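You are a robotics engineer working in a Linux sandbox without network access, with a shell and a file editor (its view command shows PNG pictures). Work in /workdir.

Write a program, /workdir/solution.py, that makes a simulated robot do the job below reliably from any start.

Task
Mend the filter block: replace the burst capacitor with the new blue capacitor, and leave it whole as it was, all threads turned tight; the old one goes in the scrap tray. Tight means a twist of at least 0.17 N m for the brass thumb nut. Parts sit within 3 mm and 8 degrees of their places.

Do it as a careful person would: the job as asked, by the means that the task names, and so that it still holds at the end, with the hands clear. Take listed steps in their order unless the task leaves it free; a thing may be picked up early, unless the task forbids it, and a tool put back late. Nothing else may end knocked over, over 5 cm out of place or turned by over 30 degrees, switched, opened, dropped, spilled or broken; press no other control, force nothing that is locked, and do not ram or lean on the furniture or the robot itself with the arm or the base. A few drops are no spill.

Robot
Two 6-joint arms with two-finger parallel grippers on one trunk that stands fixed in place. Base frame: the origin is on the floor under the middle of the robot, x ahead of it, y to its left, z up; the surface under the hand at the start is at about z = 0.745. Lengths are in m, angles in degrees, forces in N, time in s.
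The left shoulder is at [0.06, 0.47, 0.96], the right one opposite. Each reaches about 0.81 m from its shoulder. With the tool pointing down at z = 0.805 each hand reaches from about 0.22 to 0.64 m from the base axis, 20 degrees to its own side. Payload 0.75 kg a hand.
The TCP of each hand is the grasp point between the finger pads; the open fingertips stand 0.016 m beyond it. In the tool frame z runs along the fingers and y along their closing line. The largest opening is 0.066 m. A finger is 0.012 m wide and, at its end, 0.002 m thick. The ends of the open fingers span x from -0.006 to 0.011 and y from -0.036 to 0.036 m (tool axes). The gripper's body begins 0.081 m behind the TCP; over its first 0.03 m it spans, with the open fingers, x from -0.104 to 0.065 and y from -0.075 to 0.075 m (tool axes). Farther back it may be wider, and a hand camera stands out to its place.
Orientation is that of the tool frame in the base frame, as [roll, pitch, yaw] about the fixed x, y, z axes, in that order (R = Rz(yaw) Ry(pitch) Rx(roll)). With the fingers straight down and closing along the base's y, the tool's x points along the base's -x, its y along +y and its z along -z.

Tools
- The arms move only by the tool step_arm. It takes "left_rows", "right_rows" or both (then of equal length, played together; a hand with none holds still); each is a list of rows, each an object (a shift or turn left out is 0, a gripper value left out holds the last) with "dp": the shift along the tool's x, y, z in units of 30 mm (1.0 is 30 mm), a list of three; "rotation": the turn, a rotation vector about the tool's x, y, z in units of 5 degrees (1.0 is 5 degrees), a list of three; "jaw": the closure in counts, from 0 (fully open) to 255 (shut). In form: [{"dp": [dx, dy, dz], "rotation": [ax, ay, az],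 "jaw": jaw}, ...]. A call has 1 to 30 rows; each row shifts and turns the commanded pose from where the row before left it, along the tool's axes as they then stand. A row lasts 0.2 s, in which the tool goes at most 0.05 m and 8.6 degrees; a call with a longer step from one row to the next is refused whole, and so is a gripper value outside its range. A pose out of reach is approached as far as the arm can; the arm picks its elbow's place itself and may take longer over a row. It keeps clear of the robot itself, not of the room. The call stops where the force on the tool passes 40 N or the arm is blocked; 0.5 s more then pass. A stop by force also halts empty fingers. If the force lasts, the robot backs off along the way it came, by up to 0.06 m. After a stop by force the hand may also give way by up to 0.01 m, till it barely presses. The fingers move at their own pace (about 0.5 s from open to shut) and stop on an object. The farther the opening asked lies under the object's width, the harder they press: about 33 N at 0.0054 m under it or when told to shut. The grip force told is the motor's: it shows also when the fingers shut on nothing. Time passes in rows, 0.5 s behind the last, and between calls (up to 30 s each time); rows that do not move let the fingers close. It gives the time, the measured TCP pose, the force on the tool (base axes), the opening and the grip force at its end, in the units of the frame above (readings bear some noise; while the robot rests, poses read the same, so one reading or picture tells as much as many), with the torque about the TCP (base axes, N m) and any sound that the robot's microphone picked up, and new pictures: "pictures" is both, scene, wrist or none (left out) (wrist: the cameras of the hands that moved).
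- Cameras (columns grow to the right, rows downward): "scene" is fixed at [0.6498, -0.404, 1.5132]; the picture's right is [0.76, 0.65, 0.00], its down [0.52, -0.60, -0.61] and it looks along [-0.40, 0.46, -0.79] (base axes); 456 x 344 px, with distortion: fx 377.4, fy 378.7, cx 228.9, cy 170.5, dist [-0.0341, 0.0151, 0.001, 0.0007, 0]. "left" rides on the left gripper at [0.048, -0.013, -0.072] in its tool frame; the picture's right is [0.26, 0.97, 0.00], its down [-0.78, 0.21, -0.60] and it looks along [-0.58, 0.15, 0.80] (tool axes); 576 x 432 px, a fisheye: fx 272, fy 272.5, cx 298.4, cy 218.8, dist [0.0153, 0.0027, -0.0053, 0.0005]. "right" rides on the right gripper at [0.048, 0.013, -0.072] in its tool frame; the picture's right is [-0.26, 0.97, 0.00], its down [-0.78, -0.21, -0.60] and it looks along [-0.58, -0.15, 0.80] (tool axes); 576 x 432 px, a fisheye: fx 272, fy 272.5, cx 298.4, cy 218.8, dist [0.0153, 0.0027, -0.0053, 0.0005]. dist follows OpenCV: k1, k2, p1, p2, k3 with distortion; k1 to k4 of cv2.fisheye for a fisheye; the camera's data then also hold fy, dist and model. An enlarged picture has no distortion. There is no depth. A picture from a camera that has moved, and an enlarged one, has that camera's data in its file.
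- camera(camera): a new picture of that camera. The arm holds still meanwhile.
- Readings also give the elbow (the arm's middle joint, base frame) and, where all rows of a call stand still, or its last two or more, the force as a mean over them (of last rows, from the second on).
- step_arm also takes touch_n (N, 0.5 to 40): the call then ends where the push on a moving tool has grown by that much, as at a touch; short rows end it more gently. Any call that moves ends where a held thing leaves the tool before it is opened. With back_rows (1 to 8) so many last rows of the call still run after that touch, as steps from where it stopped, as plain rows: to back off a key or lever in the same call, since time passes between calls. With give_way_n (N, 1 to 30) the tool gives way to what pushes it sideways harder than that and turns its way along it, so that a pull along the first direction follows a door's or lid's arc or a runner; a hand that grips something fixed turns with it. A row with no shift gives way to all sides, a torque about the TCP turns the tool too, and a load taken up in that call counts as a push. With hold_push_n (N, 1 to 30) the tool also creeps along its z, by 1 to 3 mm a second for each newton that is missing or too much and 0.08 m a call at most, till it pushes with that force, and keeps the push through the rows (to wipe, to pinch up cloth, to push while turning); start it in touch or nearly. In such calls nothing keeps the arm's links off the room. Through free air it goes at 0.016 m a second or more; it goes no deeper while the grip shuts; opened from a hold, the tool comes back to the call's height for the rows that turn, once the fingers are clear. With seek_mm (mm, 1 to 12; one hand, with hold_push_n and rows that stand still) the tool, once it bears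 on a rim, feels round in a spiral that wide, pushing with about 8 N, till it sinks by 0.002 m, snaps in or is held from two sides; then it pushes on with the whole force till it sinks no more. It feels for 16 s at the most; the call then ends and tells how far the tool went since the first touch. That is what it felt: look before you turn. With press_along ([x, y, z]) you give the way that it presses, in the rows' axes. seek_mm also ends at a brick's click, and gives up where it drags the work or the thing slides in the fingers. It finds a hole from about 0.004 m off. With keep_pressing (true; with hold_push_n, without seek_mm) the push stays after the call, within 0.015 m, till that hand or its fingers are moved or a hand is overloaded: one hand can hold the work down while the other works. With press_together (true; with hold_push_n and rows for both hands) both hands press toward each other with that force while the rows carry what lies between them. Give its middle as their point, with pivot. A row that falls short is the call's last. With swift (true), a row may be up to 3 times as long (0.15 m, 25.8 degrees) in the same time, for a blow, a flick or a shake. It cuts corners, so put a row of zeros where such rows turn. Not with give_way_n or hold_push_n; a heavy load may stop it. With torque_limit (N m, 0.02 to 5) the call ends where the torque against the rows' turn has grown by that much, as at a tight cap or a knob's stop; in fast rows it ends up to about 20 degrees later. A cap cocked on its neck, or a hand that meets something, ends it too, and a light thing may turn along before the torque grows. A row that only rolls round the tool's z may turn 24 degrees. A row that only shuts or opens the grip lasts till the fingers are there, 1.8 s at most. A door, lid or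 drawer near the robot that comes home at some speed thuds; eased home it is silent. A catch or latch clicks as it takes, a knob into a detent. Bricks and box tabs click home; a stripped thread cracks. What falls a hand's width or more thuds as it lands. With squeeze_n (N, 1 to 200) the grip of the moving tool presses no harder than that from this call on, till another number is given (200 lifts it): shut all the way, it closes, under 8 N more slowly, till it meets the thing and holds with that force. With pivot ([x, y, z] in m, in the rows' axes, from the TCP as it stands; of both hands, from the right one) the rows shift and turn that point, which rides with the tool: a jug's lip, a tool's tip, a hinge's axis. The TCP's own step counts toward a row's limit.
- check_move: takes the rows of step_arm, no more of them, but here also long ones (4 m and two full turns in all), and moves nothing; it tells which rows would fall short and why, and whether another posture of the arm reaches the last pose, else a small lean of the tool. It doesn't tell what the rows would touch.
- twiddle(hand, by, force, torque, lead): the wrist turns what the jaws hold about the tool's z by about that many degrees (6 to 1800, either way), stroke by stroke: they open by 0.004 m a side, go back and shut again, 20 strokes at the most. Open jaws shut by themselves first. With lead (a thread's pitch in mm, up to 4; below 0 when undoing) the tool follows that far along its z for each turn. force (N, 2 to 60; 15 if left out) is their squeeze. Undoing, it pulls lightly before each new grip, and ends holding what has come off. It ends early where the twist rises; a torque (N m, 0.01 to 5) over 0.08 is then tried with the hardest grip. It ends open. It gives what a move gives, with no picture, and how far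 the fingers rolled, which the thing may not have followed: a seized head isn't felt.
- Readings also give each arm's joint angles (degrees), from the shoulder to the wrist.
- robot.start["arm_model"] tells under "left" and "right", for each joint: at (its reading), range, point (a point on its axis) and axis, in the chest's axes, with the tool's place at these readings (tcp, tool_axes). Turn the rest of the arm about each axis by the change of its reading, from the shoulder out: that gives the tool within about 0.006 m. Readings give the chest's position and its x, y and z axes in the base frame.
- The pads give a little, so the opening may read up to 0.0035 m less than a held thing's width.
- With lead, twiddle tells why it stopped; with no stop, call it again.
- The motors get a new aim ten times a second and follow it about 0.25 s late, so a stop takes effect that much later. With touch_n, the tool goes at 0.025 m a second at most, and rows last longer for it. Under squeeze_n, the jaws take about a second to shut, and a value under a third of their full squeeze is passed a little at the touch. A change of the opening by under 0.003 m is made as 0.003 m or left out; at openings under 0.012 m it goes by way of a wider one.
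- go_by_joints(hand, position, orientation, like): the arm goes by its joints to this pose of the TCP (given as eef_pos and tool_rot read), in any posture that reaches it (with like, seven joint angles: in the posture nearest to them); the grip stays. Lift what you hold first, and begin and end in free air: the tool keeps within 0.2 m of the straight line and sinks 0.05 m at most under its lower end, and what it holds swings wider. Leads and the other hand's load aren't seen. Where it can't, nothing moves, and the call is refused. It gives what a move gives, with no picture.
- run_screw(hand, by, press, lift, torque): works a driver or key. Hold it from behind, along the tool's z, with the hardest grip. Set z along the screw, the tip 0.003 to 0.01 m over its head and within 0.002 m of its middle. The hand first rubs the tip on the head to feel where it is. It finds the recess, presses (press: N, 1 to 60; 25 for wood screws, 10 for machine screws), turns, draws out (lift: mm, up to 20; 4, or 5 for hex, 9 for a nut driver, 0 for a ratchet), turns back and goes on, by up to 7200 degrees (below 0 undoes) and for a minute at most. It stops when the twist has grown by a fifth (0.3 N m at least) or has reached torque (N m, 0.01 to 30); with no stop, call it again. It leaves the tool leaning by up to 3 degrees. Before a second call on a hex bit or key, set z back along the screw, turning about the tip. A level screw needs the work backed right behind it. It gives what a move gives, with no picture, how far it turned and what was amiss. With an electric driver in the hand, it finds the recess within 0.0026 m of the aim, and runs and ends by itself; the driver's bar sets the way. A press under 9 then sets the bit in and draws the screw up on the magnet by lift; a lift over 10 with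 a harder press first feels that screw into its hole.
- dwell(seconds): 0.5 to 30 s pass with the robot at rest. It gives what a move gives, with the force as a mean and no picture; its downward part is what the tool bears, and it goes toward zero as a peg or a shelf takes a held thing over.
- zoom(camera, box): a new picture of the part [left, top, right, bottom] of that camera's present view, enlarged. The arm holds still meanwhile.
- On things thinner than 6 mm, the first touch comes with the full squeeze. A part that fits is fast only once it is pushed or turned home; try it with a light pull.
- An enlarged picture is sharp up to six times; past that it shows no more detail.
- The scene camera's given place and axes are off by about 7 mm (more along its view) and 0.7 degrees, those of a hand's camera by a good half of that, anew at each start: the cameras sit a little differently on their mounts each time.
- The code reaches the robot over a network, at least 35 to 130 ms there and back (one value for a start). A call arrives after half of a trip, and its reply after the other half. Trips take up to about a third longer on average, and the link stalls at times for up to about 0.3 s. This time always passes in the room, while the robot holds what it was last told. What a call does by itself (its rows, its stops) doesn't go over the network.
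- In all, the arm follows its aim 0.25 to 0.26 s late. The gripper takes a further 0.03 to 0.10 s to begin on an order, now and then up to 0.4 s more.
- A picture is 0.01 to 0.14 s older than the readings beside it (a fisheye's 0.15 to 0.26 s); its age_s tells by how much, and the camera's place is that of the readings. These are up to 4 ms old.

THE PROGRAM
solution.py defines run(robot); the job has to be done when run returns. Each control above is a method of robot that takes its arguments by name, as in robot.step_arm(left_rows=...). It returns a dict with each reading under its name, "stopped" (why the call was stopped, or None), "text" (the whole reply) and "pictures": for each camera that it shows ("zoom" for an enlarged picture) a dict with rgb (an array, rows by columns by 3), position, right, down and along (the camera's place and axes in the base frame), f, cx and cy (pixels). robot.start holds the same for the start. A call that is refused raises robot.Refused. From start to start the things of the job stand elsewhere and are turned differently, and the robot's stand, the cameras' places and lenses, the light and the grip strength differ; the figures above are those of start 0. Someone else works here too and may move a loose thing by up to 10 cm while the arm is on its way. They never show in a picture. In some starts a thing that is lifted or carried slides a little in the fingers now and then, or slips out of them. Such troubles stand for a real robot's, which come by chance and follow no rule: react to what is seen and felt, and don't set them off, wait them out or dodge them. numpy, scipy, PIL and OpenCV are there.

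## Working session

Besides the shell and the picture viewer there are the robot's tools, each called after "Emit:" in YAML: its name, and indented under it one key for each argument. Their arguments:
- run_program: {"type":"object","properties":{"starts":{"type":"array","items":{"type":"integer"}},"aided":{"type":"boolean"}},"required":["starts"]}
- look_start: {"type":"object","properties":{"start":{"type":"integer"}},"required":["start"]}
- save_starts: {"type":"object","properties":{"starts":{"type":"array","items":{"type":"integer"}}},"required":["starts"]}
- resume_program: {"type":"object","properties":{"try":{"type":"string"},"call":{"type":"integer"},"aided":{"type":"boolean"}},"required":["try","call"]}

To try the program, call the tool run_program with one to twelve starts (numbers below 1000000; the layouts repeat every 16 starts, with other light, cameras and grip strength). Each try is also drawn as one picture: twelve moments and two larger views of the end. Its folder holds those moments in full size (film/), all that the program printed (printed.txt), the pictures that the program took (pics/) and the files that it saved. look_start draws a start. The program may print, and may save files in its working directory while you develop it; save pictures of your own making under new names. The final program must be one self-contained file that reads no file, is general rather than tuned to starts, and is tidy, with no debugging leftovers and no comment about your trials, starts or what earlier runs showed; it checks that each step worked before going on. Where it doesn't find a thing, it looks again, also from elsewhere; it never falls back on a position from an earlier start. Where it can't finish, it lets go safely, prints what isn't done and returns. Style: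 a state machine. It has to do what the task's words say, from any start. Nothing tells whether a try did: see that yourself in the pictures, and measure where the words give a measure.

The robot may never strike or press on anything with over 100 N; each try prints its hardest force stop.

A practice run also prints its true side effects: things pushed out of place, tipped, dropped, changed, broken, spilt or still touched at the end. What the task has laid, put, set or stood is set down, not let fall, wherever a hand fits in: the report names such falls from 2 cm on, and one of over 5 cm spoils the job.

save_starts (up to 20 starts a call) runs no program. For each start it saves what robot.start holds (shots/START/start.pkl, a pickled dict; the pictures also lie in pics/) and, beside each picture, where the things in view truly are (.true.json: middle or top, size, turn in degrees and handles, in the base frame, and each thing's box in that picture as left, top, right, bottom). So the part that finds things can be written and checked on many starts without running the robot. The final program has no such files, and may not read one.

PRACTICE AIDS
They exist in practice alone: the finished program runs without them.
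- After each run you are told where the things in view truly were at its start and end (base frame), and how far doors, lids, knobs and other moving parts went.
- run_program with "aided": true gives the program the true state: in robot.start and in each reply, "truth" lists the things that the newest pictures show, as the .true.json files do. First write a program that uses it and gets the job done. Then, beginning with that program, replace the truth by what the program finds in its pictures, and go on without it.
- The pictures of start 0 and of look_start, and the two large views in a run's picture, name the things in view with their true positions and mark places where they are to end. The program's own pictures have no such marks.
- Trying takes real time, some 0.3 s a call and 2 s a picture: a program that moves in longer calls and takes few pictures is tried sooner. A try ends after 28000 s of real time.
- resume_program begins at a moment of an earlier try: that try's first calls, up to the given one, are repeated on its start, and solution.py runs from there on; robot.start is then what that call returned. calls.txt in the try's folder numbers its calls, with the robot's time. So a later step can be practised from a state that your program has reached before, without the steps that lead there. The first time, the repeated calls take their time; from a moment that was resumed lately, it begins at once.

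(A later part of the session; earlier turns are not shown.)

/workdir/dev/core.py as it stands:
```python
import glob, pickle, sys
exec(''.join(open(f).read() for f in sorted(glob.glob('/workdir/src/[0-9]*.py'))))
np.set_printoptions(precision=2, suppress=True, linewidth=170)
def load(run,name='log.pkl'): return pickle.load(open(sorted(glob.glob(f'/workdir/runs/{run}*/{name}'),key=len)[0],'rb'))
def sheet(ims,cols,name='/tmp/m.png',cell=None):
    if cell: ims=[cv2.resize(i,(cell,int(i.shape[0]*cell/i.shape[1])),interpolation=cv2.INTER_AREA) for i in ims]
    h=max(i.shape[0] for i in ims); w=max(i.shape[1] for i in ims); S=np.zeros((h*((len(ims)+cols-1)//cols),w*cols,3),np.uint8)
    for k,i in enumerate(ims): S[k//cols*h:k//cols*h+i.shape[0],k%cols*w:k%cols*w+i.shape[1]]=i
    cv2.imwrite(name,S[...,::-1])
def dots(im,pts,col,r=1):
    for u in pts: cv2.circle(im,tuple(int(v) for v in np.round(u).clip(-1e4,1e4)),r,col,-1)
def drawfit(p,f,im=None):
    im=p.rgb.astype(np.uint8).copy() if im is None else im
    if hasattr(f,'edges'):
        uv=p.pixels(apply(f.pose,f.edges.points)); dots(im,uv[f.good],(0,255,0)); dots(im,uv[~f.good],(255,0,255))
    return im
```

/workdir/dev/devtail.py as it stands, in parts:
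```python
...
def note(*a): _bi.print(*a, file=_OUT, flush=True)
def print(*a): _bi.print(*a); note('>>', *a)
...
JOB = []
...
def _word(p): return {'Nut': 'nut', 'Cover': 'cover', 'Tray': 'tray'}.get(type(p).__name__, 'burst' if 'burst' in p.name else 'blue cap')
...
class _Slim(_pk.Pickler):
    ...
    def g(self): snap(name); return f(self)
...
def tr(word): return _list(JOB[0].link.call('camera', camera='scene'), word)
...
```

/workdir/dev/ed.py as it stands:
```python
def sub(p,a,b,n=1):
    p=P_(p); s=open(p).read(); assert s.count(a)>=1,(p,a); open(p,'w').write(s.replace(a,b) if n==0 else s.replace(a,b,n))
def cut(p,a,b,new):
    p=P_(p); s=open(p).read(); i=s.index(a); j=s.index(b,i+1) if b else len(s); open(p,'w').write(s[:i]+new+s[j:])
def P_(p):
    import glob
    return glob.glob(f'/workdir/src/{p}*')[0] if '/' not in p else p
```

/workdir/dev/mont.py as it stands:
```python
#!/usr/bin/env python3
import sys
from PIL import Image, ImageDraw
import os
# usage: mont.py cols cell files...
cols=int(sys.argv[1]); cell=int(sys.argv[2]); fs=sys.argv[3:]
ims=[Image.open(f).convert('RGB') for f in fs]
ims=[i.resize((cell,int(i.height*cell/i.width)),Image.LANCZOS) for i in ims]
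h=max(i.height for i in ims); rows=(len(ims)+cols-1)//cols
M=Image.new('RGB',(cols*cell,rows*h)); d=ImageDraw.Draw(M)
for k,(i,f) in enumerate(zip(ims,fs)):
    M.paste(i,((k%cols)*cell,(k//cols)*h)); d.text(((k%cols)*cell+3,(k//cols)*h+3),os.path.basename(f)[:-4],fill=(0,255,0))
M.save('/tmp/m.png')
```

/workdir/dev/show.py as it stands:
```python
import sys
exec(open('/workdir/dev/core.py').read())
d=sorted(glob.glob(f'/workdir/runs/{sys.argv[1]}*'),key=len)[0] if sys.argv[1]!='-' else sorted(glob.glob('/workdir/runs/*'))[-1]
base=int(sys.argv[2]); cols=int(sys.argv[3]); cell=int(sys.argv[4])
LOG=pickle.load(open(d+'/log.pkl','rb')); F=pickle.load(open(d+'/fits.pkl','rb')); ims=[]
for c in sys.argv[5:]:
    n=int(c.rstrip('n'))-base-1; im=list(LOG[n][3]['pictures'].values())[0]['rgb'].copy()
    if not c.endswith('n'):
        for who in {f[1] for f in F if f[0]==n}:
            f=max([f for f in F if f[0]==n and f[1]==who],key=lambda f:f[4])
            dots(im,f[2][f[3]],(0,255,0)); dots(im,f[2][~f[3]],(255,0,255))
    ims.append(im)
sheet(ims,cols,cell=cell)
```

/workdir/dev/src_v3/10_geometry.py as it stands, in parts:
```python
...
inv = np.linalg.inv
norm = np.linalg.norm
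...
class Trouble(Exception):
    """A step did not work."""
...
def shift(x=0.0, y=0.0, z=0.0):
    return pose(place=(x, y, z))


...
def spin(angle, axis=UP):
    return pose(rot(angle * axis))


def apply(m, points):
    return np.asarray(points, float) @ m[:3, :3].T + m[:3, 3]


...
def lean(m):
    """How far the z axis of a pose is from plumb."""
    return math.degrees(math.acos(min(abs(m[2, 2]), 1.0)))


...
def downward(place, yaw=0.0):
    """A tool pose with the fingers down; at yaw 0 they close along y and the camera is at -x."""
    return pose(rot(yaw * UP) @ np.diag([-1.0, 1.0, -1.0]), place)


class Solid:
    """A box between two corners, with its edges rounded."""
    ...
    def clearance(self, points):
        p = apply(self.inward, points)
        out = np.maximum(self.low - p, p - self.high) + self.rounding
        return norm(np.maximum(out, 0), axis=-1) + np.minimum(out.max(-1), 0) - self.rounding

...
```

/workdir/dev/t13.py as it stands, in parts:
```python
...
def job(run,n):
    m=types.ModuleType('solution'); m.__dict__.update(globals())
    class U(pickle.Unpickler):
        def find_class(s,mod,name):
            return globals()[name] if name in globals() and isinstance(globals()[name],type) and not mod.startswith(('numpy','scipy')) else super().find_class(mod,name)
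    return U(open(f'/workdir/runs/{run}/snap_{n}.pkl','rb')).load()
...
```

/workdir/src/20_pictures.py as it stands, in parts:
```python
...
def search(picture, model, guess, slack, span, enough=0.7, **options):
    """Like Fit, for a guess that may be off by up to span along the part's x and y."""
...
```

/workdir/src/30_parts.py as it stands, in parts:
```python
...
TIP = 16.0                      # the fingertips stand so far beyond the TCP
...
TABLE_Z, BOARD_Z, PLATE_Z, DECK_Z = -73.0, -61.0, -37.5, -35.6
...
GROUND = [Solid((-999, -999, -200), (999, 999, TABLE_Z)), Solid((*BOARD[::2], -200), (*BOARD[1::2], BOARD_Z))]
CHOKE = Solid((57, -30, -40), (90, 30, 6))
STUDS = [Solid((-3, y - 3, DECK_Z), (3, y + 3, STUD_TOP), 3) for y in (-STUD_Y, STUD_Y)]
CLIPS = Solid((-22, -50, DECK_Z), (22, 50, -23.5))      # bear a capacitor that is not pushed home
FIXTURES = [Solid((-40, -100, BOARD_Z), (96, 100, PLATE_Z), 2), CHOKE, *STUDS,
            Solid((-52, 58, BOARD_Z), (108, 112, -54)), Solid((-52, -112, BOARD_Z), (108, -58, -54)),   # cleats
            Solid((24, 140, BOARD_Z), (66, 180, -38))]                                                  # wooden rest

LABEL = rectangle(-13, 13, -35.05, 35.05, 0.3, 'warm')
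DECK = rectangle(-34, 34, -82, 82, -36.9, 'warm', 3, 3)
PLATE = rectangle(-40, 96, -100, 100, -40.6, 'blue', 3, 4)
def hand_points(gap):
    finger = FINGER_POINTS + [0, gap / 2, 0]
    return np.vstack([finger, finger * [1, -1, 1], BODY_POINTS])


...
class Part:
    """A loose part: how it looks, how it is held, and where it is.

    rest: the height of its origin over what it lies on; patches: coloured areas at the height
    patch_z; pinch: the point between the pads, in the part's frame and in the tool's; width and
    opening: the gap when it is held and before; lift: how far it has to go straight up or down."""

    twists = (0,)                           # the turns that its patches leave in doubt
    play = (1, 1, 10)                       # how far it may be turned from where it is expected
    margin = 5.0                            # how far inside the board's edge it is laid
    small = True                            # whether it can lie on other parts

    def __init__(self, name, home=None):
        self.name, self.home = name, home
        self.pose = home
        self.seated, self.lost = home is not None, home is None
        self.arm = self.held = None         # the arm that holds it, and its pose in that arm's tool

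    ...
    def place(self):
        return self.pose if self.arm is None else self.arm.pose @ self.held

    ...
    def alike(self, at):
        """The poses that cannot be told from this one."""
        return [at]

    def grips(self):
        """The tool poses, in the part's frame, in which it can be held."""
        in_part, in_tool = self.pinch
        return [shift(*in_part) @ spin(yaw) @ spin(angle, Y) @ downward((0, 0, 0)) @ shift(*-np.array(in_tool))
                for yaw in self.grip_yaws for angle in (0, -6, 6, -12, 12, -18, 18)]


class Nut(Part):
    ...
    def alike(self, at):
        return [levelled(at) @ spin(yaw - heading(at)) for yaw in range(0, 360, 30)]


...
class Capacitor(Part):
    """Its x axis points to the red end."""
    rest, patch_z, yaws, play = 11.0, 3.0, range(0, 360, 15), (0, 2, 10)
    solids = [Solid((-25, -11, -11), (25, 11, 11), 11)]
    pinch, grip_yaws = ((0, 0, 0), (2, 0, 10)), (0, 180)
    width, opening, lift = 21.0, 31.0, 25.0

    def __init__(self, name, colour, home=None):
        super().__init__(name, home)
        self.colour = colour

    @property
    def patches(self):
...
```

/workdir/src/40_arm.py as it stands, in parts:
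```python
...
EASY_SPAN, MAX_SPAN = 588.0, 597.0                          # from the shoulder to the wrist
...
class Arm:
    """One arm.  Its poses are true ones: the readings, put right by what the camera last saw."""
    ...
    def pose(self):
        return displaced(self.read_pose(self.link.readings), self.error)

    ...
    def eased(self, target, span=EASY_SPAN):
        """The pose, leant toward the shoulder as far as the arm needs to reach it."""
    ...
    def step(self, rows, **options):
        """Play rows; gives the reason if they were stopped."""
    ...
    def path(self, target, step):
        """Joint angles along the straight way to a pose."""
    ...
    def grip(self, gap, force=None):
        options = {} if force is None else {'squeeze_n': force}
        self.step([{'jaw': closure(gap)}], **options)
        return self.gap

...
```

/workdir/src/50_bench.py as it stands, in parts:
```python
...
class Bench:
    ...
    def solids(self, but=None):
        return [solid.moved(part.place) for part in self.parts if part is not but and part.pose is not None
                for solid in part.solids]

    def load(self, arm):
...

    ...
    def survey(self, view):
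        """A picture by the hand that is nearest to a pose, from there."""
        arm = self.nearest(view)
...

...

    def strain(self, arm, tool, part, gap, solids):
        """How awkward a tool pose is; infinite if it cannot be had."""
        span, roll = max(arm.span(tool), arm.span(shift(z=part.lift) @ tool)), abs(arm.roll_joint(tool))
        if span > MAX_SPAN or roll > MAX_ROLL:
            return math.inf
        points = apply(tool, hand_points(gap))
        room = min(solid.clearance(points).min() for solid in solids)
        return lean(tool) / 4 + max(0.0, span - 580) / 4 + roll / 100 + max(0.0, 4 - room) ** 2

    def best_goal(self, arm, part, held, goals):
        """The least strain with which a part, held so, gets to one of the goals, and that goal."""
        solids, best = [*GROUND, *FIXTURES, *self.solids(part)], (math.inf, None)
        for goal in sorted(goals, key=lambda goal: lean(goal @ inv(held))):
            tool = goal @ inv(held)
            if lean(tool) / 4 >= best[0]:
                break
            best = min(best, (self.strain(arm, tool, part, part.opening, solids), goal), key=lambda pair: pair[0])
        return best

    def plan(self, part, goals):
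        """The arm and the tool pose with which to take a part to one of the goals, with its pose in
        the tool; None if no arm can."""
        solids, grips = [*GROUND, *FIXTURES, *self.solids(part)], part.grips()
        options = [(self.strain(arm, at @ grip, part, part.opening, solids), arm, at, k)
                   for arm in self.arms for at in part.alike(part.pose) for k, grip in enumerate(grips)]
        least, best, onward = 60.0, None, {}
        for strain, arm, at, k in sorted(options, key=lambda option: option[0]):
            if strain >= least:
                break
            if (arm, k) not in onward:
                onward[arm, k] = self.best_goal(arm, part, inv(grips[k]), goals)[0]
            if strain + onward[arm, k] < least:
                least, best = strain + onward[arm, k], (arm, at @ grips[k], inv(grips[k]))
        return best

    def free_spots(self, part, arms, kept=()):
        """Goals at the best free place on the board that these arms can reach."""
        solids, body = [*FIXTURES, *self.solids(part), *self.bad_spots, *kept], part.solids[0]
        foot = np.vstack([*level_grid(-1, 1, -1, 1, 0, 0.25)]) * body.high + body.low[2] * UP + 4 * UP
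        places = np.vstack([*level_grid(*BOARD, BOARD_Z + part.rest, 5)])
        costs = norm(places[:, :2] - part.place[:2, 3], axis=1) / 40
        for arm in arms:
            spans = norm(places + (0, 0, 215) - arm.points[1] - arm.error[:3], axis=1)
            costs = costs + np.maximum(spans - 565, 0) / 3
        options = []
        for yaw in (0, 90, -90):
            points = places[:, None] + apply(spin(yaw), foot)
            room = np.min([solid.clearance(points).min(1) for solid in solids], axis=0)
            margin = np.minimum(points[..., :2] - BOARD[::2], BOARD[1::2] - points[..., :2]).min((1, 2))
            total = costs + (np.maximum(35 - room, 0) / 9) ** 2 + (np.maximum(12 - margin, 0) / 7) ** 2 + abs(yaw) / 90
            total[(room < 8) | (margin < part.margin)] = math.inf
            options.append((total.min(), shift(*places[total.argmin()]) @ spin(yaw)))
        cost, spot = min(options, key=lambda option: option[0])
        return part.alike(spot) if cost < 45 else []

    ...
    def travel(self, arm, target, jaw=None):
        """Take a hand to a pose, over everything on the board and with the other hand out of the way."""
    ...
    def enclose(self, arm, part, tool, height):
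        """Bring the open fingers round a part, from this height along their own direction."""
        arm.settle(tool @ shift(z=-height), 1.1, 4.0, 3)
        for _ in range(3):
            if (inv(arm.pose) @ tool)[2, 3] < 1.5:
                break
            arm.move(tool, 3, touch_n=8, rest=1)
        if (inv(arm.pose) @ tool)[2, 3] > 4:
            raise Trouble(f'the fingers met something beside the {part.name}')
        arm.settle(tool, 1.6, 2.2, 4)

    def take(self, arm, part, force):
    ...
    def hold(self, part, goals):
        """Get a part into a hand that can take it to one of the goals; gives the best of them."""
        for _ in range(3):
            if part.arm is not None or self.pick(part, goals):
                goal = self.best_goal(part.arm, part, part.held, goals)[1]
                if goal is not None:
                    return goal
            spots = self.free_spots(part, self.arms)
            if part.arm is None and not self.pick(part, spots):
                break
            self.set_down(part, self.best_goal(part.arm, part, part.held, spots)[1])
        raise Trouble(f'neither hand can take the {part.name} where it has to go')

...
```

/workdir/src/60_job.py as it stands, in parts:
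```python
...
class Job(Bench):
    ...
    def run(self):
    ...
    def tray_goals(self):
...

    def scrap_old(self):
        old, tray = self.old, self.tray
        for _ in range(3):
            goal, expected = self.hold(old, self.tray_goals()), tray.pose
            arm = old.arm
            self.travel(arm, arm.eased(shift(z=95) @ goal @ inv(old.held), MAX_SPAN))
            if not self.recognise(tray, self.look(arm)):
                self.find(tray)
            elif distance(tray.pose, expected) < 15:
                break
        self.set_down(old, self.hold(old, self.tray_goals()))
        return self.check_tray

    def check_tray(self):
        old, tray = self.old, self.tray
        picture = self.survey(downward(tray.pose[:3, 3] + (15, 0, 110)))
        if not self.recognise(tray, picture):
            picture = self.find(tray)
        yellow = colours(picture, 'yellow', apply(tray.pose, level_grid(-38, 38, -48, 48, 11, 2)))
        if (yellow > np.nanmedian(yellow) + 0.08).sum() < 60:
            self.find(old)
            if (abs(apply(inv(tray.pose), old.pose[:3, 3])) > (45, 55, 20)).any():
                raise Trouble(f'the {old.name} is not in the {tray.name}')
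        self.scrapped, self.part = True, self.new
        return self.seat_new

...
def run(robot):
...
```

View /tmp/m.png

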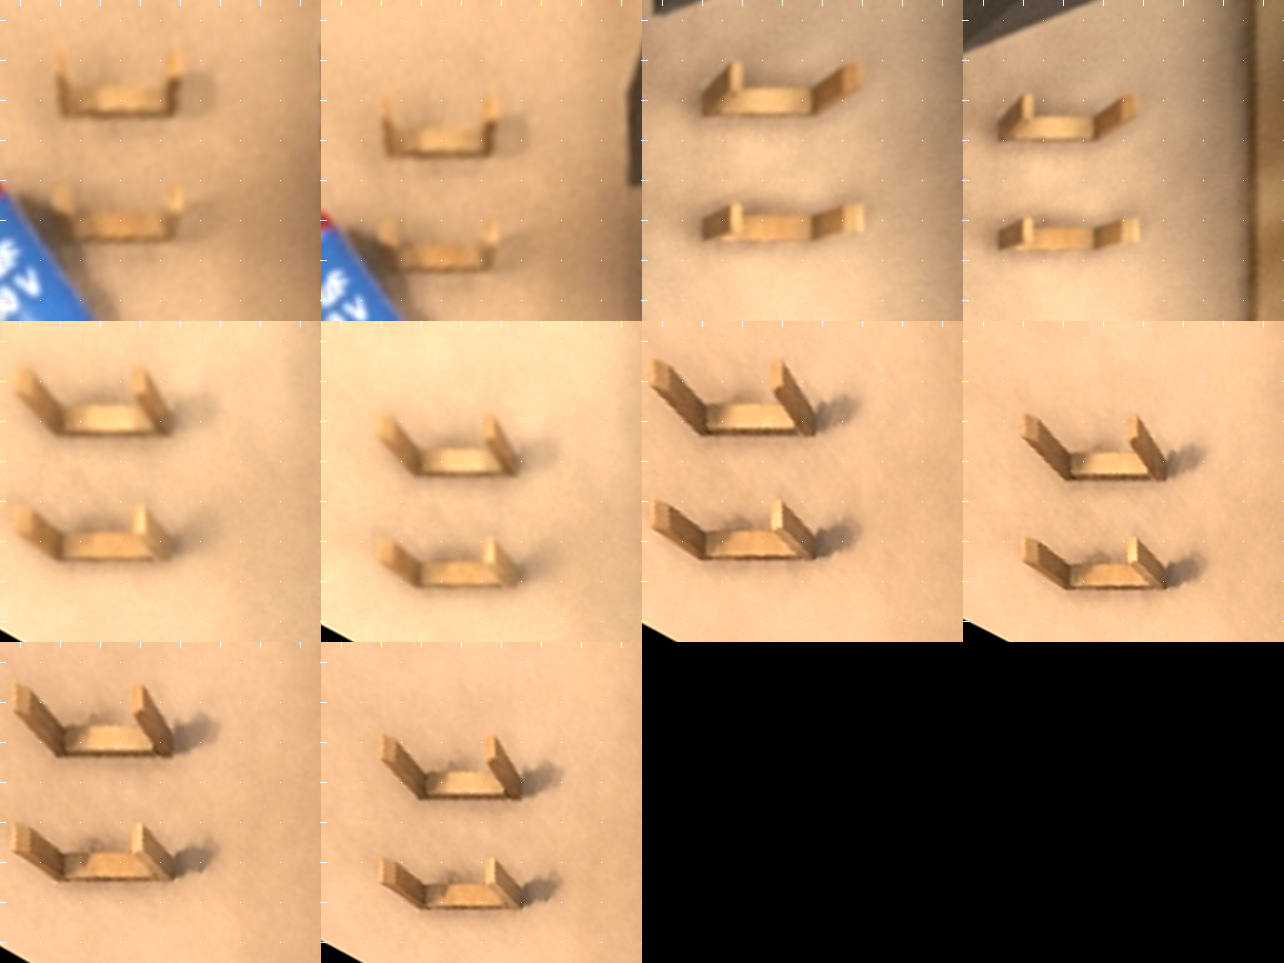

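```bash
cd /workdir; for s in 23 59 60 57; do grep -B1 -A6 "recognise.*False" runs/038_start$s/trace.txt | grep -E "look|recog|==" | sed 's/  */ /g' | cut -c1-170; echo; done; python3 dev/show.py 038_start18 0 1 480 154; cp /tmp/m.png /tmp/a.png
```

```text
 look #143 share 0.89 of 1 spread 2.10 err [-3.64 4.07 -1.28 1.15 -0.86 0.99]
 recognise scrap tray False share 0.57 of 60 [ 23.11 -225.19 -55.38] yaw 90 lean 1.1 <scrap t [24, -224, -49] -90.0 0>
 look #145 share 0.92 of 1 spread 1.25 err [-5.53 5.27 2.2 0.69 -0.84 1.1 ]
 recognise scrap tray True share 0.71 of 56 [ 24.28 -224.71 -56.89] yaw 90 lean 0.0 <scrap t [24, -224, -49] -90.0 0>
 look #147 share 0.87 of 1 spread 2.26 err [-4.31 3.61 -1.13 1.18 -0.96 1.08]
 recognise scrap tray True share 0.76 of 38 [ 22.48 -225.99 -55.77] yaw 90 lean 0.3 <scrap t [24, -224, -49] -90.0 0>

 look #147 share 0.92 of 1 spread 1.42 err [ 6.58 0.39 2.37 -1.11 0.81 1.34]
 recognise scrap tray False share 0.56 of 50 [ 22.79 -224.9 -55.9 ] yaw 90 lean 0.6 <scrap t [23, -224, -49] -90.0 0>
 look #149 share 0.92 of 1 spread 1.24 err [ 5.21 -0.53 2.73 -0.98 0.86 1.13]
 recognise scrap tray True share 0.82 of 6 [ 22.12 -225.22 -53.98] yaw 90 lean 0.9 <scrap t [23, -224, -49] -90.0 0>
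 look #151 share 0.88 of 1 spread 1.63 err [ 6.47 0.68 2.92 -1.25 0.73 1.37]
 recognise scrap tray True share 0.65 of 60 [ 21.88 -225.72 -53.51] yaw 90 lean 0.3 <scrap t [23, -224, -49] -90.0 0>

 look #144 share 0.90 of 1 spread 1.97 err [ 7.4 0.7 -0.18 -3.89 1.57 1.61]
 recognise scrap tray False share 0.57 of 50 [ 22.98 -223.94 -58.36] yaw 90 lean 0.4 <scrap t [24, -224, -49] -90.0 0>
 look #146 share 0.92 of 1 spread 1.27 err [10.24 -2.12 -1.63 -4.04 1.82 1.14]
 recognise scrap tray True share 0.81 of 1 [ 24.32 -223.99 -56.84] yaw 90 lean 0.0 <scrap t [24, -224, -49] -90.0 0>
 look #148 share 0.84 of 1 spread 2.13 err [ 7.4 1.6 -0.24 -3.97 1.71 1.48]
 recognise scrap tray True share 0.69 of 60 [ 22.21 -223.72 -54.9 ] yaw 90 lean 0.3 <scrap t [24, -224, -49] -90.0 0>

 look #4 share 0.98 of 1 spread 1.19 err [2.09 9.77 1.56 0.39 0.51 2.31]
 recognise new capacitor False share 0.42 of 21 <blue ca [-81, -59, -50] -176.0 9>
 look #8 share 0.98 of 1 spread 0.93 err [ 2.17 4.69 -0.59 -0.5 3.36 -2.31]
 recognise scrap tray True share 0.89 of 6 [ 23.01 -225.34 -56.64] yaw 90 lean 0.5 <scrap t [23, -225, -49] -90.0 0>
```

```bash
cd /workdir; python3 dev/show.py 038_start23 0 1 530 143; cp /tmp/m.png /tmp/b.png; python3 dev/show.py 038_start60 0 1 530 144; python3 dev/mont.py 3 530 /tmp/a.png /tmp/b.png /tmp/m.png
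```

```text
(no output)
```

View /tmp/m.png

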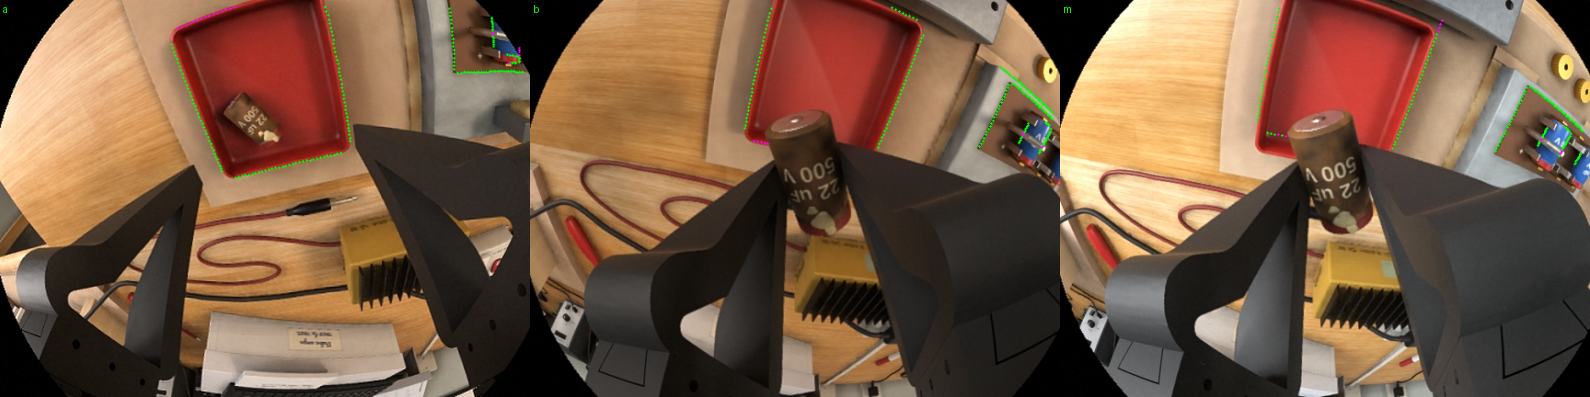

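```bash
cd /workdir; cat > dev/t28.py <<'E'
exec(open('/workdir/dev/t13.py').read().split("if __name__")[0])
import re,time
for d in sorted(glob.glob('/workdir/runs/038*'))+['/workdir/runs/035_start%d'%s for s in (21,24,27,30,33,49)]+['/workdir/runs/032_start20','/workdir/runs/030_start3']:
    T=open(d+'/trace.txt').read(); run=d.split('/')[-1]; out=run[4:]
    for st in ('scrap_old','seat_new'):
        J=job(run,int(re.search(f'== {st} at call (\\d+)',T)[1])); t=time.time()
        part,goals=(J.old,J.tray_goals()) if st=='scrap_old' else (J.new,J.new.alike(J.slot))
        p=J.plan(part,goals); how=''
        if p is None: goals=J.free_spots(part,J.arms); p=J.plan(part,goals); how='REGRIP'
        if p is None: out+=' | none'; continue
        arm,tool,held=p; S=[*GROUND,*FIXTURES,*J.solids(part)]; c,g=J.best_goal(arm,part,held,goals)
        out+=f' | {how} {arm.name[0]} off {apply(inv(held),part.pinch[1])[0]:3.0f} lean {lean(tool):2.0f} s {J.strain(arm,tool,part,part.opening,S):4.1f} > lean {lean(g@inv(held)):2.0f} s {c:4.1f} {time.time()-t:.1f}s'
    print(out)
E
python3 dev/t28.py > /tmp/before.txt; python3 - <<'E'
exec(open('/workdir/dev/ed.py').read())
cut('30',"FIXTURES = [","LABEL = ","""FIXTURES = [Solid((-40, -100, BOARD_Z), (96, 100, PLATE_Z), 2), CHOKE, *STUDS,
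            *(Solid((x - 2.5, -52, DECK_Z), (x + 2.5, 52, -14)) for x in (-17.5, 17.5)),                # clips
            *(Solid((-52, y - 27, BOARD_Z), (108, y + 27, -54)) for y in (-85, 85)),                    # cleats
            *(Solid((x - 3.5, 155, BOARD_Z), (x + 3.5, 185, -41)) for x in (28, 59.5))]                 # cradle

""")
sub('30',"""        return [shift(*in_part) @ spin(yaw) @ spin(angle, Y) @ downward((0, 0, 0)) @ shift(*-np.array(in_tool))
                for yaw in self.grip_yaws for angle in (0, -6, 6, -12, 12, -18, 18)]
""","""        return [shift(*in_part) @ spin(yaw) @ shift(offset) @ spin(angle, Y) @ downward((0, 0, 0)) @ inv(shift(*in_tool))
                for offset in self.grip_offsets for yaw in self.grip_yaws for angle in (0, -6, 6, -12, 12, -18, 18)]
""")
sub('30',"    margin = 5.0   ","    grip_offsets = (0,)                     # how far along the fingers' width it may be held off its middle\n    margin = 5.0   ")
sub('30',"    pinch, grip_yaws = ((0, 0, 0), (2, 0, 10)), (0, 180)","    pinch, grip_yaws, grip_offsets = ((0, 0, 0), (2, 0, 10)), (0, 180), (0, -8, 8, -14, 14)")
sub('50',"""    def strain(self, arm, tool, part, gap, solids):
""","""    def obstacles(self, part):
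        return [*FIXTURES, *self.solids(part), *self.bad_spots]

    def strain(self, arm, tool, part, solids):
""")
sub('50',"hand_points(gap))\n        room = min(solid.clearance(points).min() for solid in solids)","hand_points(part.opening))\n        room = min(solid.clearance(points).min() for solid in (*GROUND, *solids))")
sub('50',"max(0.0, 4 - room) ** 2","max(0.0, 4 - room) ** 3")
sub('50',"solids, best = [*GROUND, *FIXTURES, *self.solids(part)], (math.inf, None)","solids, best = self.obstacles(part), (math.inf, None)")
sub('50',"self.strain(arm, tool, part, part.opening, solids)","self.strain(arm, tool, part, solids)")
sub('50',"""        solids, grips = [*GROUND, *FIXTURES, *self.solids(part)], part.grips()
        options = [(self.strain(arm, at @ grip, part, part.opening, solids), arm, at, k)
""","""        solids, grips = self.obstacles(part), part.grips()
        off_middle = [norm(apply(grip, part.pinch[1]) - part.pinch[0]) for grip in grips]
        options = [(self.strain(arm, at @ grip, part, solids) + off_middle[k] / 2, arm, at, k)
""")
sub('50',"solids, body = [*FIXTURES, *self.solids(part), *self.bad_spots, *kept], part.solids[0]","solids, body = [*self.obstacles(part), *kept], part.solids[0]")
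sub('50',"""[2, 3] > 4:
            raise Trouble""","""[2, 3] > 4:
            if not part.seated:
                self.bad_spots += [Solid((0, y - 2, TIP), (8, y + 2, TIP + 8), frame=arm.pose) for y in (-arm.gap / 2, arm.gap / 2)]
            raise Trouble""")
sub('50',"""        raise Trouble(f'neither hand""","""        self.bad_spots.clear()
        raise Trouble(f'neither hand""")
sub('60',"""            goal, expected = self.hold(old, self.tray_goals()), tray.pose
            arm = old.arm
            self.travel(arm, arm.eased(shift(z=95) @ goal @ inv(old.held), MAX_SPAN))
""","""            self.hold(old, self.tray_goals())
            arm, expected = old.arm, tray.pose
            self.travel(arm, arm.eased(self.tray_view(), MAX_SPAN))
""")
sub('60',"self.survey(downward(tray.pose[:3, 3] + (15, 0, 110)))","self.survey(self.tray_view())")
sub('60',"    def scrap_old(self):","""    def tray_view(self):
        return downward(self.tray.pose[:3, 3] + (-10, 0, 150))

    def scrap_old(self):""")
E
sed -i 's/S=\[\*GROUND,\*FIXTURES,\*J.solids(part)\]/S=J.obstacles(part)/; s/part,part.opening,S/part,S/' dev/t28.py; python3 dev/t28.py > /tmp/after.txt; paste -d'\n' /tmp/before.txt /tmp/after.txt | cut -c1-130
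```

```text
start18 |  r off   0 lean  8 s  2.6 > lean  0 s  0.2 0.4s |  l off   0 lean  4 s  6.4 > lean  0 s  0.5 0.1s
start18 |  r off   0 lean  8 s  2.6 > lean  0 s  0.2 1.3s | REGRIP l off -14 lean  0 s  0.8 > lean  4 s  2.9 5.0s
start22 |  r off   0 lean 14 s  4.5 > lean  2 s  0.5 0.4s |  l off   0 lean  0 s  0.4 > lean  0 s  0.7 0.1s
start22 |  r off   0 lean 14 s  4.9 > lean  2 s  0.5 1.1s |  l off   0 lean  0 s  0.4 > lean  0 s  0.7 0.8s
start23 |  r off   0 lean  0 s  0.6 > lean  1 s  0.3 0.3s |  l off   0 lean  8 s  7.6 > lean  0 s  1.2 0.2s
start23 |  r off   0 lean  0 s  0.6 > lean  1 s  0.3 1.2s |  l off   0 lean  8 s 14.2 > lean  0 s  1.2 1.1s
start26 |  l off   0 lean  0 s  0.4 > lean 20 s  5.9 0.5s |  l off   0 lean  0 s  0.6 > lean  0 s  0.4 0.2s
start26 |  l off   0 lean  0 s  0.4 > lean 20 s  5.9 1.1s |  l off   0 lean  0 s  0.6 > lean  0 s  0.4 0.8s
start57 |  l off   0 lean  0 s  0.4 > lean 10 s  4.2 0.4s |  l off   0 lean  0 s  0.4 > lean  0 s  0.4 0.2s
start57 |  l off   0 lean  0 s  0.4 > lean 10 s  4.2 1.1s |  l off   0 lean  0 s  0.4 > lean  0 s  0.4 0.9s
start58 |  l off   0 lean  0 s  0.4 > lean 20 s  6.0 0.5s |  l off   0 lean  0 s  0.6 > lean  0 s  0.4 0.2s
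start58 |  l off   0 lean  0 s  0.4 > lean 20 s  6.0 1.2s |  l off   0 lean  0 s  0.5 > lean  0 s  0.4 0.8s
start59 |  r off  -0 lean 20 s  6.4 > lean  1 s  0.4 0.7s |  l off   0 lean  0 s  0.4 > lean  0 s  0.5 0.2s
start59 |  r off  -0 lean 20 s  6.2 > lean  1 s  0.4 1.4s |  l off   0 lean  0 s  0.4 > lean  0 s  0.5 0.9s
start60 |  r off   0 lean  0 s  0.5 > lean  0 s  0.1 0.3s |  l off   0 lean  0 s  0.5 > lean  0 s  2.0 0.1s
start60 |  r off   0 lean  0 s  0.5 > lean  0 s  0.1 1.3s |  l off   0 lean  0 s  0.5 > lean  0 s  2.0 0.8s
start61 |  r off   0 lean 10 s  3.3 > lean  4 s  1.0 0.4s |  l off   0 lean  0 s  0.5 > lean  0 s  0.5 0.2s
start61 |  r off   0 lean 10 s  3.8 > lean  4 s  1.0 1.2s |  l off   0 lean  0 s  0.5 > lean  0 s  0.5 1.3s
start62 |  r off   0 lean 14 s  4.5 > lean  2 s  0.4 0.4s |  l off   0 lean  0 s  1.2 > lean  0 s  0.5 0.1s
start62 |  r off   0 lean 14 s  4.8 > lean  2 s  0.6 1.1s |  l off   0 lean  0 s  1.2 > lean  0 s  0.5 0.8s
start63 |  r off   0 lean  0 s  0.6 > lean  0 s  0.2 0.3s |  l off   0 lean  0 s  0.2 > lean  0 s  0.6 0.1s
start63 |  r off   0 lean  0 s  0.6 > lean  0 s  0.2 1.5s |  l off   0 lean  0 s  0.2 > lean  0 s  0.6 0.6s
start65 |  l off   0 lean  0 s  0.4 > lean 30 s 10.3 0.5s |  l off   0 lean  0 s  0.5 > lean  0 s  0.4 0.1s
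start65 |  l off   0 lean  0 s  0.4 > lean 30 s 10.3 1.2s |  l off   0 lean  0 s  0.5 > lean  0 s  0.4 0.9s
start21 |  l off   0 lean  0 s  0.5 > lean 20 s  5.1 0.4s |  l off   0 lean  1 s  0.3 > lean  0 s  1.3 0.1s
start21 |  l off   0 lean  0 s  0.5 > lean 20 s  5.1 1.2s |  l off   0 lean  1 s  0.3 > lean  0 s  1.3 0.5s
start24 |  r off   0 lean  4 s  2.2 > lean  0 s  0.1 0.4s |  l off   0 lean  0 s  1.1 > lean  0 s  0.5 0.2s
start24 |  r off   0 lean  4 s  2.2 > lean  0 s  0.1 1.4s |  l off   0 lean  0 s  1.1 > lean  0 s  0.5 1.1s
start27 |  r off  -0 lean 20 s  6.7 > lean  2 s  0.6 0.6s |  l off   0 lean  0 s  0.4 > lean  0 s  0.5 0.2s
start27 |  r off  -0 lean 20 s  6.5 > lean  2 s  0.6 1.5s |  l off   0 lean  0 s  0.4 > lean  0 s  0.5 0.9s
start30 |  r off   0 lean 14 s  4.5 > lean  1 s  0.4 0.4s |  l off   0 lean  0 s  1.2 > lean  0 s  0.5 0.2s
start30 |  r off   0 lean 14 s  4.8 > lean  3 s  0.7 1.1s |  l off   0 lean  0 s  1.2 > lean  0 s  0.5 0.8s
start33 |  l off   0 lean  0 s  0.4 > lean 30 s  9.8 0.5s |  l off   0 lean  1 s  0.7 > lean  0 s  0.4 0.1s
start33 |  l off   0 lean  0 s  0.4 > lean 30 s  9.8 1.1s |  l off   0 lean  1 s  0.6 > lean  0 s  0.4 0.8s
start49 |  l off   0 lean  0 s  0.4 > lean 30 s  9.8 0.5s |  l off   0 lean  0 s  0.6 > lean  0 s  0.4 0.1s
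start49 |  l off   0 lean  0 s  0.4 > lean 30 s  9.8 1.1s |  l off   0 lean  0 s  0.6 > lean  0 s  0.4 0.8s
start20 |  r off   0 lean  4 s  1.5 > lean  0 s  0.1 0.2s |  l off   0 lean  6 s  1.5 > lean 10 s  4.0 0.1s
start20 |  r off   0 lean  4 s  1.5 > lean  0 s  0.1 0.9s |  l off   0 lean  6 s  1.5 > lean 10 s  4.0 0.5s
start3 |  r off  -0 lean 22 s 12.1 > lean  2 s  0.5 0.5s |  l off   0 lean  0 s  0.6 > lean  0 s  0.5 0.2s
start3 |  l off   0 lean  6 s  2.0 > lean 36 s 10.7 1.2s |  l off   0 lean  0 s  0.6 > lean  0 s  0.5 0.7s
```

```bash
cd /workdir; for f in runs/03[0-8]*/trace.txt; do grep -H -B4 "left the tool" $f | grep -E "^runs.*(#|>>|==)" | sed 's/  */ /g; s/.trace.txt//; s/runs.//' | cut -c1-120; done; grep -h "regard" runs/038*/trace.txt runs/035*/trace.txt | python3 -c "
import sys,re,numpy as np
for l in sys.stdin:
    m=re.search(r'regard #(\d+) (.*?) (True|False).*change \[(.*?)\]',l); v=np.array(m[4].split(),float)
    if np.linalg.norm(v[:3])>3.5 or np.abs(v[3:]).max()>6: print(m[1],m[2],v)
"
```

```text
030_start0- #230 t=415 l play/enclose n=8 touch=8 p=[-76.7 20.6 -44.2] tilt=[0.2 0.1] j=24 sp=481 F=[-1.4, 1.7, 1.9] tw=
030_start0- #231 t=416 l grip/take n=1 squee=200 p=[-75.7 20.2 -44.3] tilt=[ 0.3 -0.1] j=24 sp=481 F=[-0.8, 2.4, 2.2] tw
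030_start0- #232 t=418 l play/lift n=9 p=[-76.1 22. -23.8] tilt=[0.2 0.3] j=24 sp=482 F=[0.3, -1.1, -2.2] tw=0.00 gap=22
030_start0- #233 t=420 l play/cross n=5 p=[-78.8 21.1 51.6] tilt=[-0.2 -0.2] j=24 sp=492 F=[-0.2, -0.2, -1.2] tw=0.01 ga
030_start0:>> seat_nut: the left hand was stopped: stopped in row 5 (left hand): the held thing left the tool; the comma
030_start0- #330 t=595 r play/enclose n=2 touch=8 p=[-76.1 -30. -45.3] tilt=[0.2 0.1] j=33 sp=523 F=[0.2, 1.5, 4.1] tw=-
030_start0- #331 t=596 r grip/take n=1 squee=200 p=[-76.2 -30.7 -45.1] tilt=[ 0.1 -0.1] j=32 sp=523 F=[-1.0, -1.8, 2.3] 
030_start0- #332 t=599 r play/lift n=9 p=[-76.4 -31.4 -24.8] tilt=[-0.1 -0.3] j=33 sp=524 F=[1.4, 0.1, -2.3] tw=0.04 gap
030_start0- #333 t=600 r play/cross n=5 p=[-77.3 -32.3 38.7] tilt=[-0.3 -0.5] j=33 sp=532 F=[-0.1, -0.6, -1.9] tw=0.04 g
030_start0:>> seat_nut: the right hand was stopped: stopped in row 5 (right hand): the held thing left the tool; the com
035_start27-== put_aside at call 96
035_start27- #97 t=201 l play/cross n=1 p=[ -1.5 -62.5 51.6] tilt=[-1.3 -0.1] j=160 sp=557 F=[0.6, 0.3, -2.2] tw=0.02 ga
035_start27- #98 t=206 l play/cross n=20 p=[-78.2 -23.9 55.1] tilt=[-3.3 2.1] j=30 sp=495 F=[2.8, -4.0, -1.6] tw=0.02 ga
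035_start27- #99 t=207 l play/cross n=6 p=[-76.5 -20.2 -13.6] tilt=[ 0. -0.3] j=30 sp=469 F=[0.6, -0.2, 0.7] tw=-0.04 ga
035_start27:>> put_aside: the left hand was stopped: stopped in row 6 (left hand): the held thing left the tool; the com
035_start31- #249 t=415 l play/enclose n=9 touch=8 p=[-75.9 17. -42.1] tilt=[ 0. -0.5] j=39 sp=462 F=[-0.3, 0.8, 1.0] tw
035_start31- #250 t=416 l grip/take n=1 squee=200 p=[-76. 18. -42.5] tilt=[-0.1 -0.2] j=39 sp=462 F=[-1.7, 2.2, 1.6] tw=
035_start31- #251 t=418 l play/lift n=9 p=[-76.6 19.9 -22.8] tilt=[-0.3 0.4] j=39 sp=463 F=[0.2, -0.6, -2.0] tw=0.02 gap
035_start31- #252 t=420 l play/cross n=5 p=[-77.1 20.3 31.8] tilt=[-0.6 0.5] j=39 sp=470 F=[0.8, 0.1, -2.0] tw=0.01 gap=
035_start31:>> seat_nut: the left hand was stopped: stopped in row 4 (left hand): the held thing left the tool; the comm
038_start62-== put_aside at call 101
038_start62- #102 t=220 r play/cross n=1 p=[ -2.1 -65.6 41.5] tilt=[ 0.5 -2. ] j=-160 sp=583 F=[-0.6, -0.1, -1.7] tw=0.0
038_start62- #103 t=226 r play/cross n=26 p=[-76.3 -20. 53.9] tilt=[ 0.2 -0.2] j=25 sp=578 F=[2.5, 3.5, -1.3] tw=0.03 ga
038_start62- #104 t=228 r play/cross n=6 p=[-75.4 -16.2 -11.4] tilt=[0.4 0.7] j=26 sp=570 F=[0.5, 0.9, 1.1] tw=0.05 gap=
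038_start62:>> put_aside: the right hand was stopped: stopped in row 6 (right hand): the held thing left the tool; the c
038_start63-== put_aside at call 105
038_start63- #106 t=230 r play/cross n=1 p=[ -1.4 -65.3 52.4] tilt=[-1.1 -0.2] j=-161 sp=520 F=[-0.1, 0.8, -1.9] tw=-0.0
038_start63- #107 t=236 r play/cross n=27 p=[-76.5 -30. 52.5] tilt=[ 0.5 -0. ] j=36 sp=513 F=[0.5, 1.8, -0.9] tw=0.03 ga
038_start63- #108 t=238 r play/cross n=6 p=[-76.5 -27.8 -14.3] tilt=[0.1 0.1] j=37 sp=506 F=[0.2, 0.7, 1.6] tw=0.00 gap=
038_start63:>> put_aside: the right hand was stopped: stopped in row 6 (right hand): the held thing left the tool; the c
121 cover [-0.98  0.22  3.43  0.2   0.29  0.02]
188 new capacitor [ 1.3   0.06 -3.33  0.    1.31 -0.13]
222 left nut [ 0.96  0.21 -3.46  0.12  0.28  0.  ]
236 left nut [ 1.03  0.25 -3.39 -0.01  1.1  -0.  ]
122 cover [ 2.21 -0.12  3.81 -0.05 -0.07  0.2 ]
224 cover [-4.15  0.21  1.86  0.16  0.39 -0.16]
125 cover [-0.55  0.35  3.48  0.21 -0.21  0.01]
314 right nut [ 1.12  0.09 -3.44  0.16  0.75  0.  ]
101 right nut [ 2.66 -0.12 -2.4   0.06 -0.42 -0.  ]
```

```bash
cd /workdir; cat > dev/t29.py <<'E'
import glob,re
for f in sorted(glob.glob('/workdir/runs/03[0258]*/trace.txt')):
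    L=open(f).read().split('\n'); out=[]
    for i,l in enumerate(L):
        if re.search(r'play/(lift|comes_off)',l) and not re.search(r'play/(lift|comes_off)',L[i+1]):
            g=float(re.search(r'gap=([\d.]+)',l)[1])
            if not 21.3<g<26: continue
            s=[]; j=i
            while j<len(L) and 'regard' not in L[j] and '>>' not in L[j] and 'grip/' not in L[j]:
                m=re.search(r'gap=([\d.]+)',L[j]); j+=1
                if m: s.append(m[1])
            if 'grip/' in L[j]: continue
            m=re.search(r'held \[(.*?)\]',L[j])
            out.append(f"{s[0]}>{s[-2] if '>>' in L[j] else s[-1]}"+(' SLIP' if '>>' in L[j] else f" z{float(m[1].split()[2]):.0f}"))
    print(f.split('/')[3][:11].ljust(11),' | '.join(out))
E
python3 dev/t29.py
```

```text
030_start0  22.1>22.1 SLIP | 22.1>22.1 z18 | 22.1>22.1 SLIP | 22.1>22.1 z17
030_start12 23.6>23.6 z16 | 22.0>22.0 z19
030_start3  22.4>22.4 z17 | 23.0>22.1 z17
030_start9  22.1>22.1 z17 | 22.4>22.1 z18
032_start17 22.0>22.0 z19 | 22.0>22.0 z18 | 22.0>22.0 z18 | 22.0>22.0 z17
032_start20 22.1>22.1 z19 | 22.1>22.1 z17 | 22.1>22.1 z19 | 22.1>22.1 z17
035_start18 
035_start21 22.1>22.1 z21 | 22.1>22.1 z21 | 22.1>22.1 z17 | 22.1>22.1 z16
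035_start22 22.1>22.1 z18 | 22.4>22.4 z18 | 22.1>22.1 z16 | 22.1>22.1 z17
035_start23 22.1>22.1 z19 | 22.1>22.1 z18 | 22.1>22.1 z17 | 22.1>22.1 z17
035_start24 22.2>22.2 z20 | 22.2>22.2 z17 | 22.2>22.1 z18 | 22.1>22.1 z16
035_start26 22.2>22.2 z19 | 22.2>22.2 z20
035_start27 22.2>22.2 z18 | 22.1>22.1 SLIP | 22.1>22.1 z17 | 22.1>22.1 z19 | 22.1>22.1 z18
035_start29 22.0>22.0 z20 | 22.2>22.2 z20 | 22.0>22.0 z18 | 23.8>23.8 z16
035_start30 22.0>22.0 z18 | 22.0>22.0 z17 | 22.0>22.0 z17 | 22.0>22.0 z16
035_start31 22.4>22.1 z18 | 22.1>22.1 z19 | 22.1>22.1 SLIP | 22.1>22.1 z18 | 22.1>22.1 z16
035_start33 22.1>22.1 z19 | 22.1>22.1 z18 | 22.1>22.1 z17 | 22.1>22.1 z15
035_start49 22.1>22.1 z18 | 22.2>22.1 z18 | 22.1>22.1 z16 | 22.2>22.2 z16
038_start18 22.1>22.1 z18 | 22.1>22.1 z18
038_start22 22.1>22.1 z19 | 22.1>22.1 z19 | 22.1>22.1 z17 | 22.1>22.1 z16
038_start23 22.1>22.1 z18 | 22.1>22.1 z19 | 22.1>22.1 z16 | 22.1>22.1 z18
038_start26 22.2>22.2 z19 | 22.2>22.2 z20 | 22.2>22.2 z18 | 22.2>22.2 z20
038_start57 22.2>22.2 z19 | 22.2>22.2 z19 | 22.2>22.2 z16 | 22.2>22.2 z17
038_start58 22.1>22.1 z19 | 22.1>22.1 z18 | 22.1>22.1 z17 | 22.1>22.1 z18
038_start59 22.1>22.1 z19 | 22.1>22.1 z19 | 22.2>22.2 z16 | 22.1>22.1 z18
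038_start60 22.1>22.1 z19 | 22.1>22.1 z22 | 22.1>22.1 z16 | 22.1>22.1 z16
038_start61 22.2>22.2 z20 | 22.2>22.2 z20 | 22.2>22.2 z16 | 23.8>23.8 z18
038_start62 22.1>22.1 z20 | 22.1>22.1 SLIP | 23.5>23.5 z18 | 22.1>22.1 z17 | 22.1>22.1 z19
038_start63 22.1>22.1 z19 | 22.1>22.1 SLIP | 22.1>22.1 z17 | 22.1>22.1 z16 | 22.1>22.1 z17
038_start65 22.0>22.0 z20 | 22.3>22.3 z20 | 22.0>22.0 z17 | 22.3>22.3 z18
```

```bash
cd /workdir; cat > dev/faults.py <<'E'
import os as _os, re as _re
_START = int(_re.search(r'start(\d+)', _os.getcwd())[1]) if 'start' in _os.getcwd() else -1
_play = Arm.play; _COUNT = Counter()
def _faulty(self, path, jaw=None, rest=0, **o):
    J = JOB[0]; part = J.load(self); f = _sys._getframe(3)
    if part is not None and f.f_code.co_name == 'cross':
        key = part.name.split()[0] + ('2' if J.new.seated else '')
        n = _COUNT[key]; _COUNT[key] += 1
        for k, m, frac in FAULTS.get(_START, ()):
            if k == key and m == n:
                _play(self, path[:max(1, int(len(path) * frac))], rest=1)
                note(f'>> FAULT drop {part.name} {m} at {part.place[:3, 3].round()}')
                self.grip(min(part.width + 14, 66)); self.step([{'dp': [0, 0, 0]}] * 3); self.grip(0); note('    landed', tr(_word(part)))
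                return 'the held thing left the tool'
    return _play(self, path, jaw, rest, **o)
Arm.play = _faulty
E
cat dev/faults.py - <<'E' | dev/mk.sh
FAULTS = {66: [('burst', 0, .5), ('cover2', 0, .5)], 67: [('burst', 1, .4), ('cover2', 1, .5)], 68: [('new', 0, .5), ('cover2', 2, 1)],
 69: [('new', 1, .6), ('left2', 2, 1)], 71: [('new', 2, 1), ('right2', 1, .8)], 72: [('cover', 0, 1), ('burst', 2, 1)], 73: [('cover', 1, .3), ('new', 1, .8)],
 74: [('cover', 1, .7), ('burst', 1, .15)], 75: [('cover', 2, .6), ('left', 1, .3)], 76: [('left', 0, 1), ('right', 1, .6), ('burst', 0, 1)], 77: [('right', 0, 1), ('new', 0, 1), ('right2', 2, 1)], 18: []}
E
grep -n "getcwd\|chdir" dev/*.py | head -3
```

```text
dev/faults.py:2:_START = int(_re.search(r'start(\d+)', _os.getcwd())[1]) if 'start' in _os.getcwd() else -1
```

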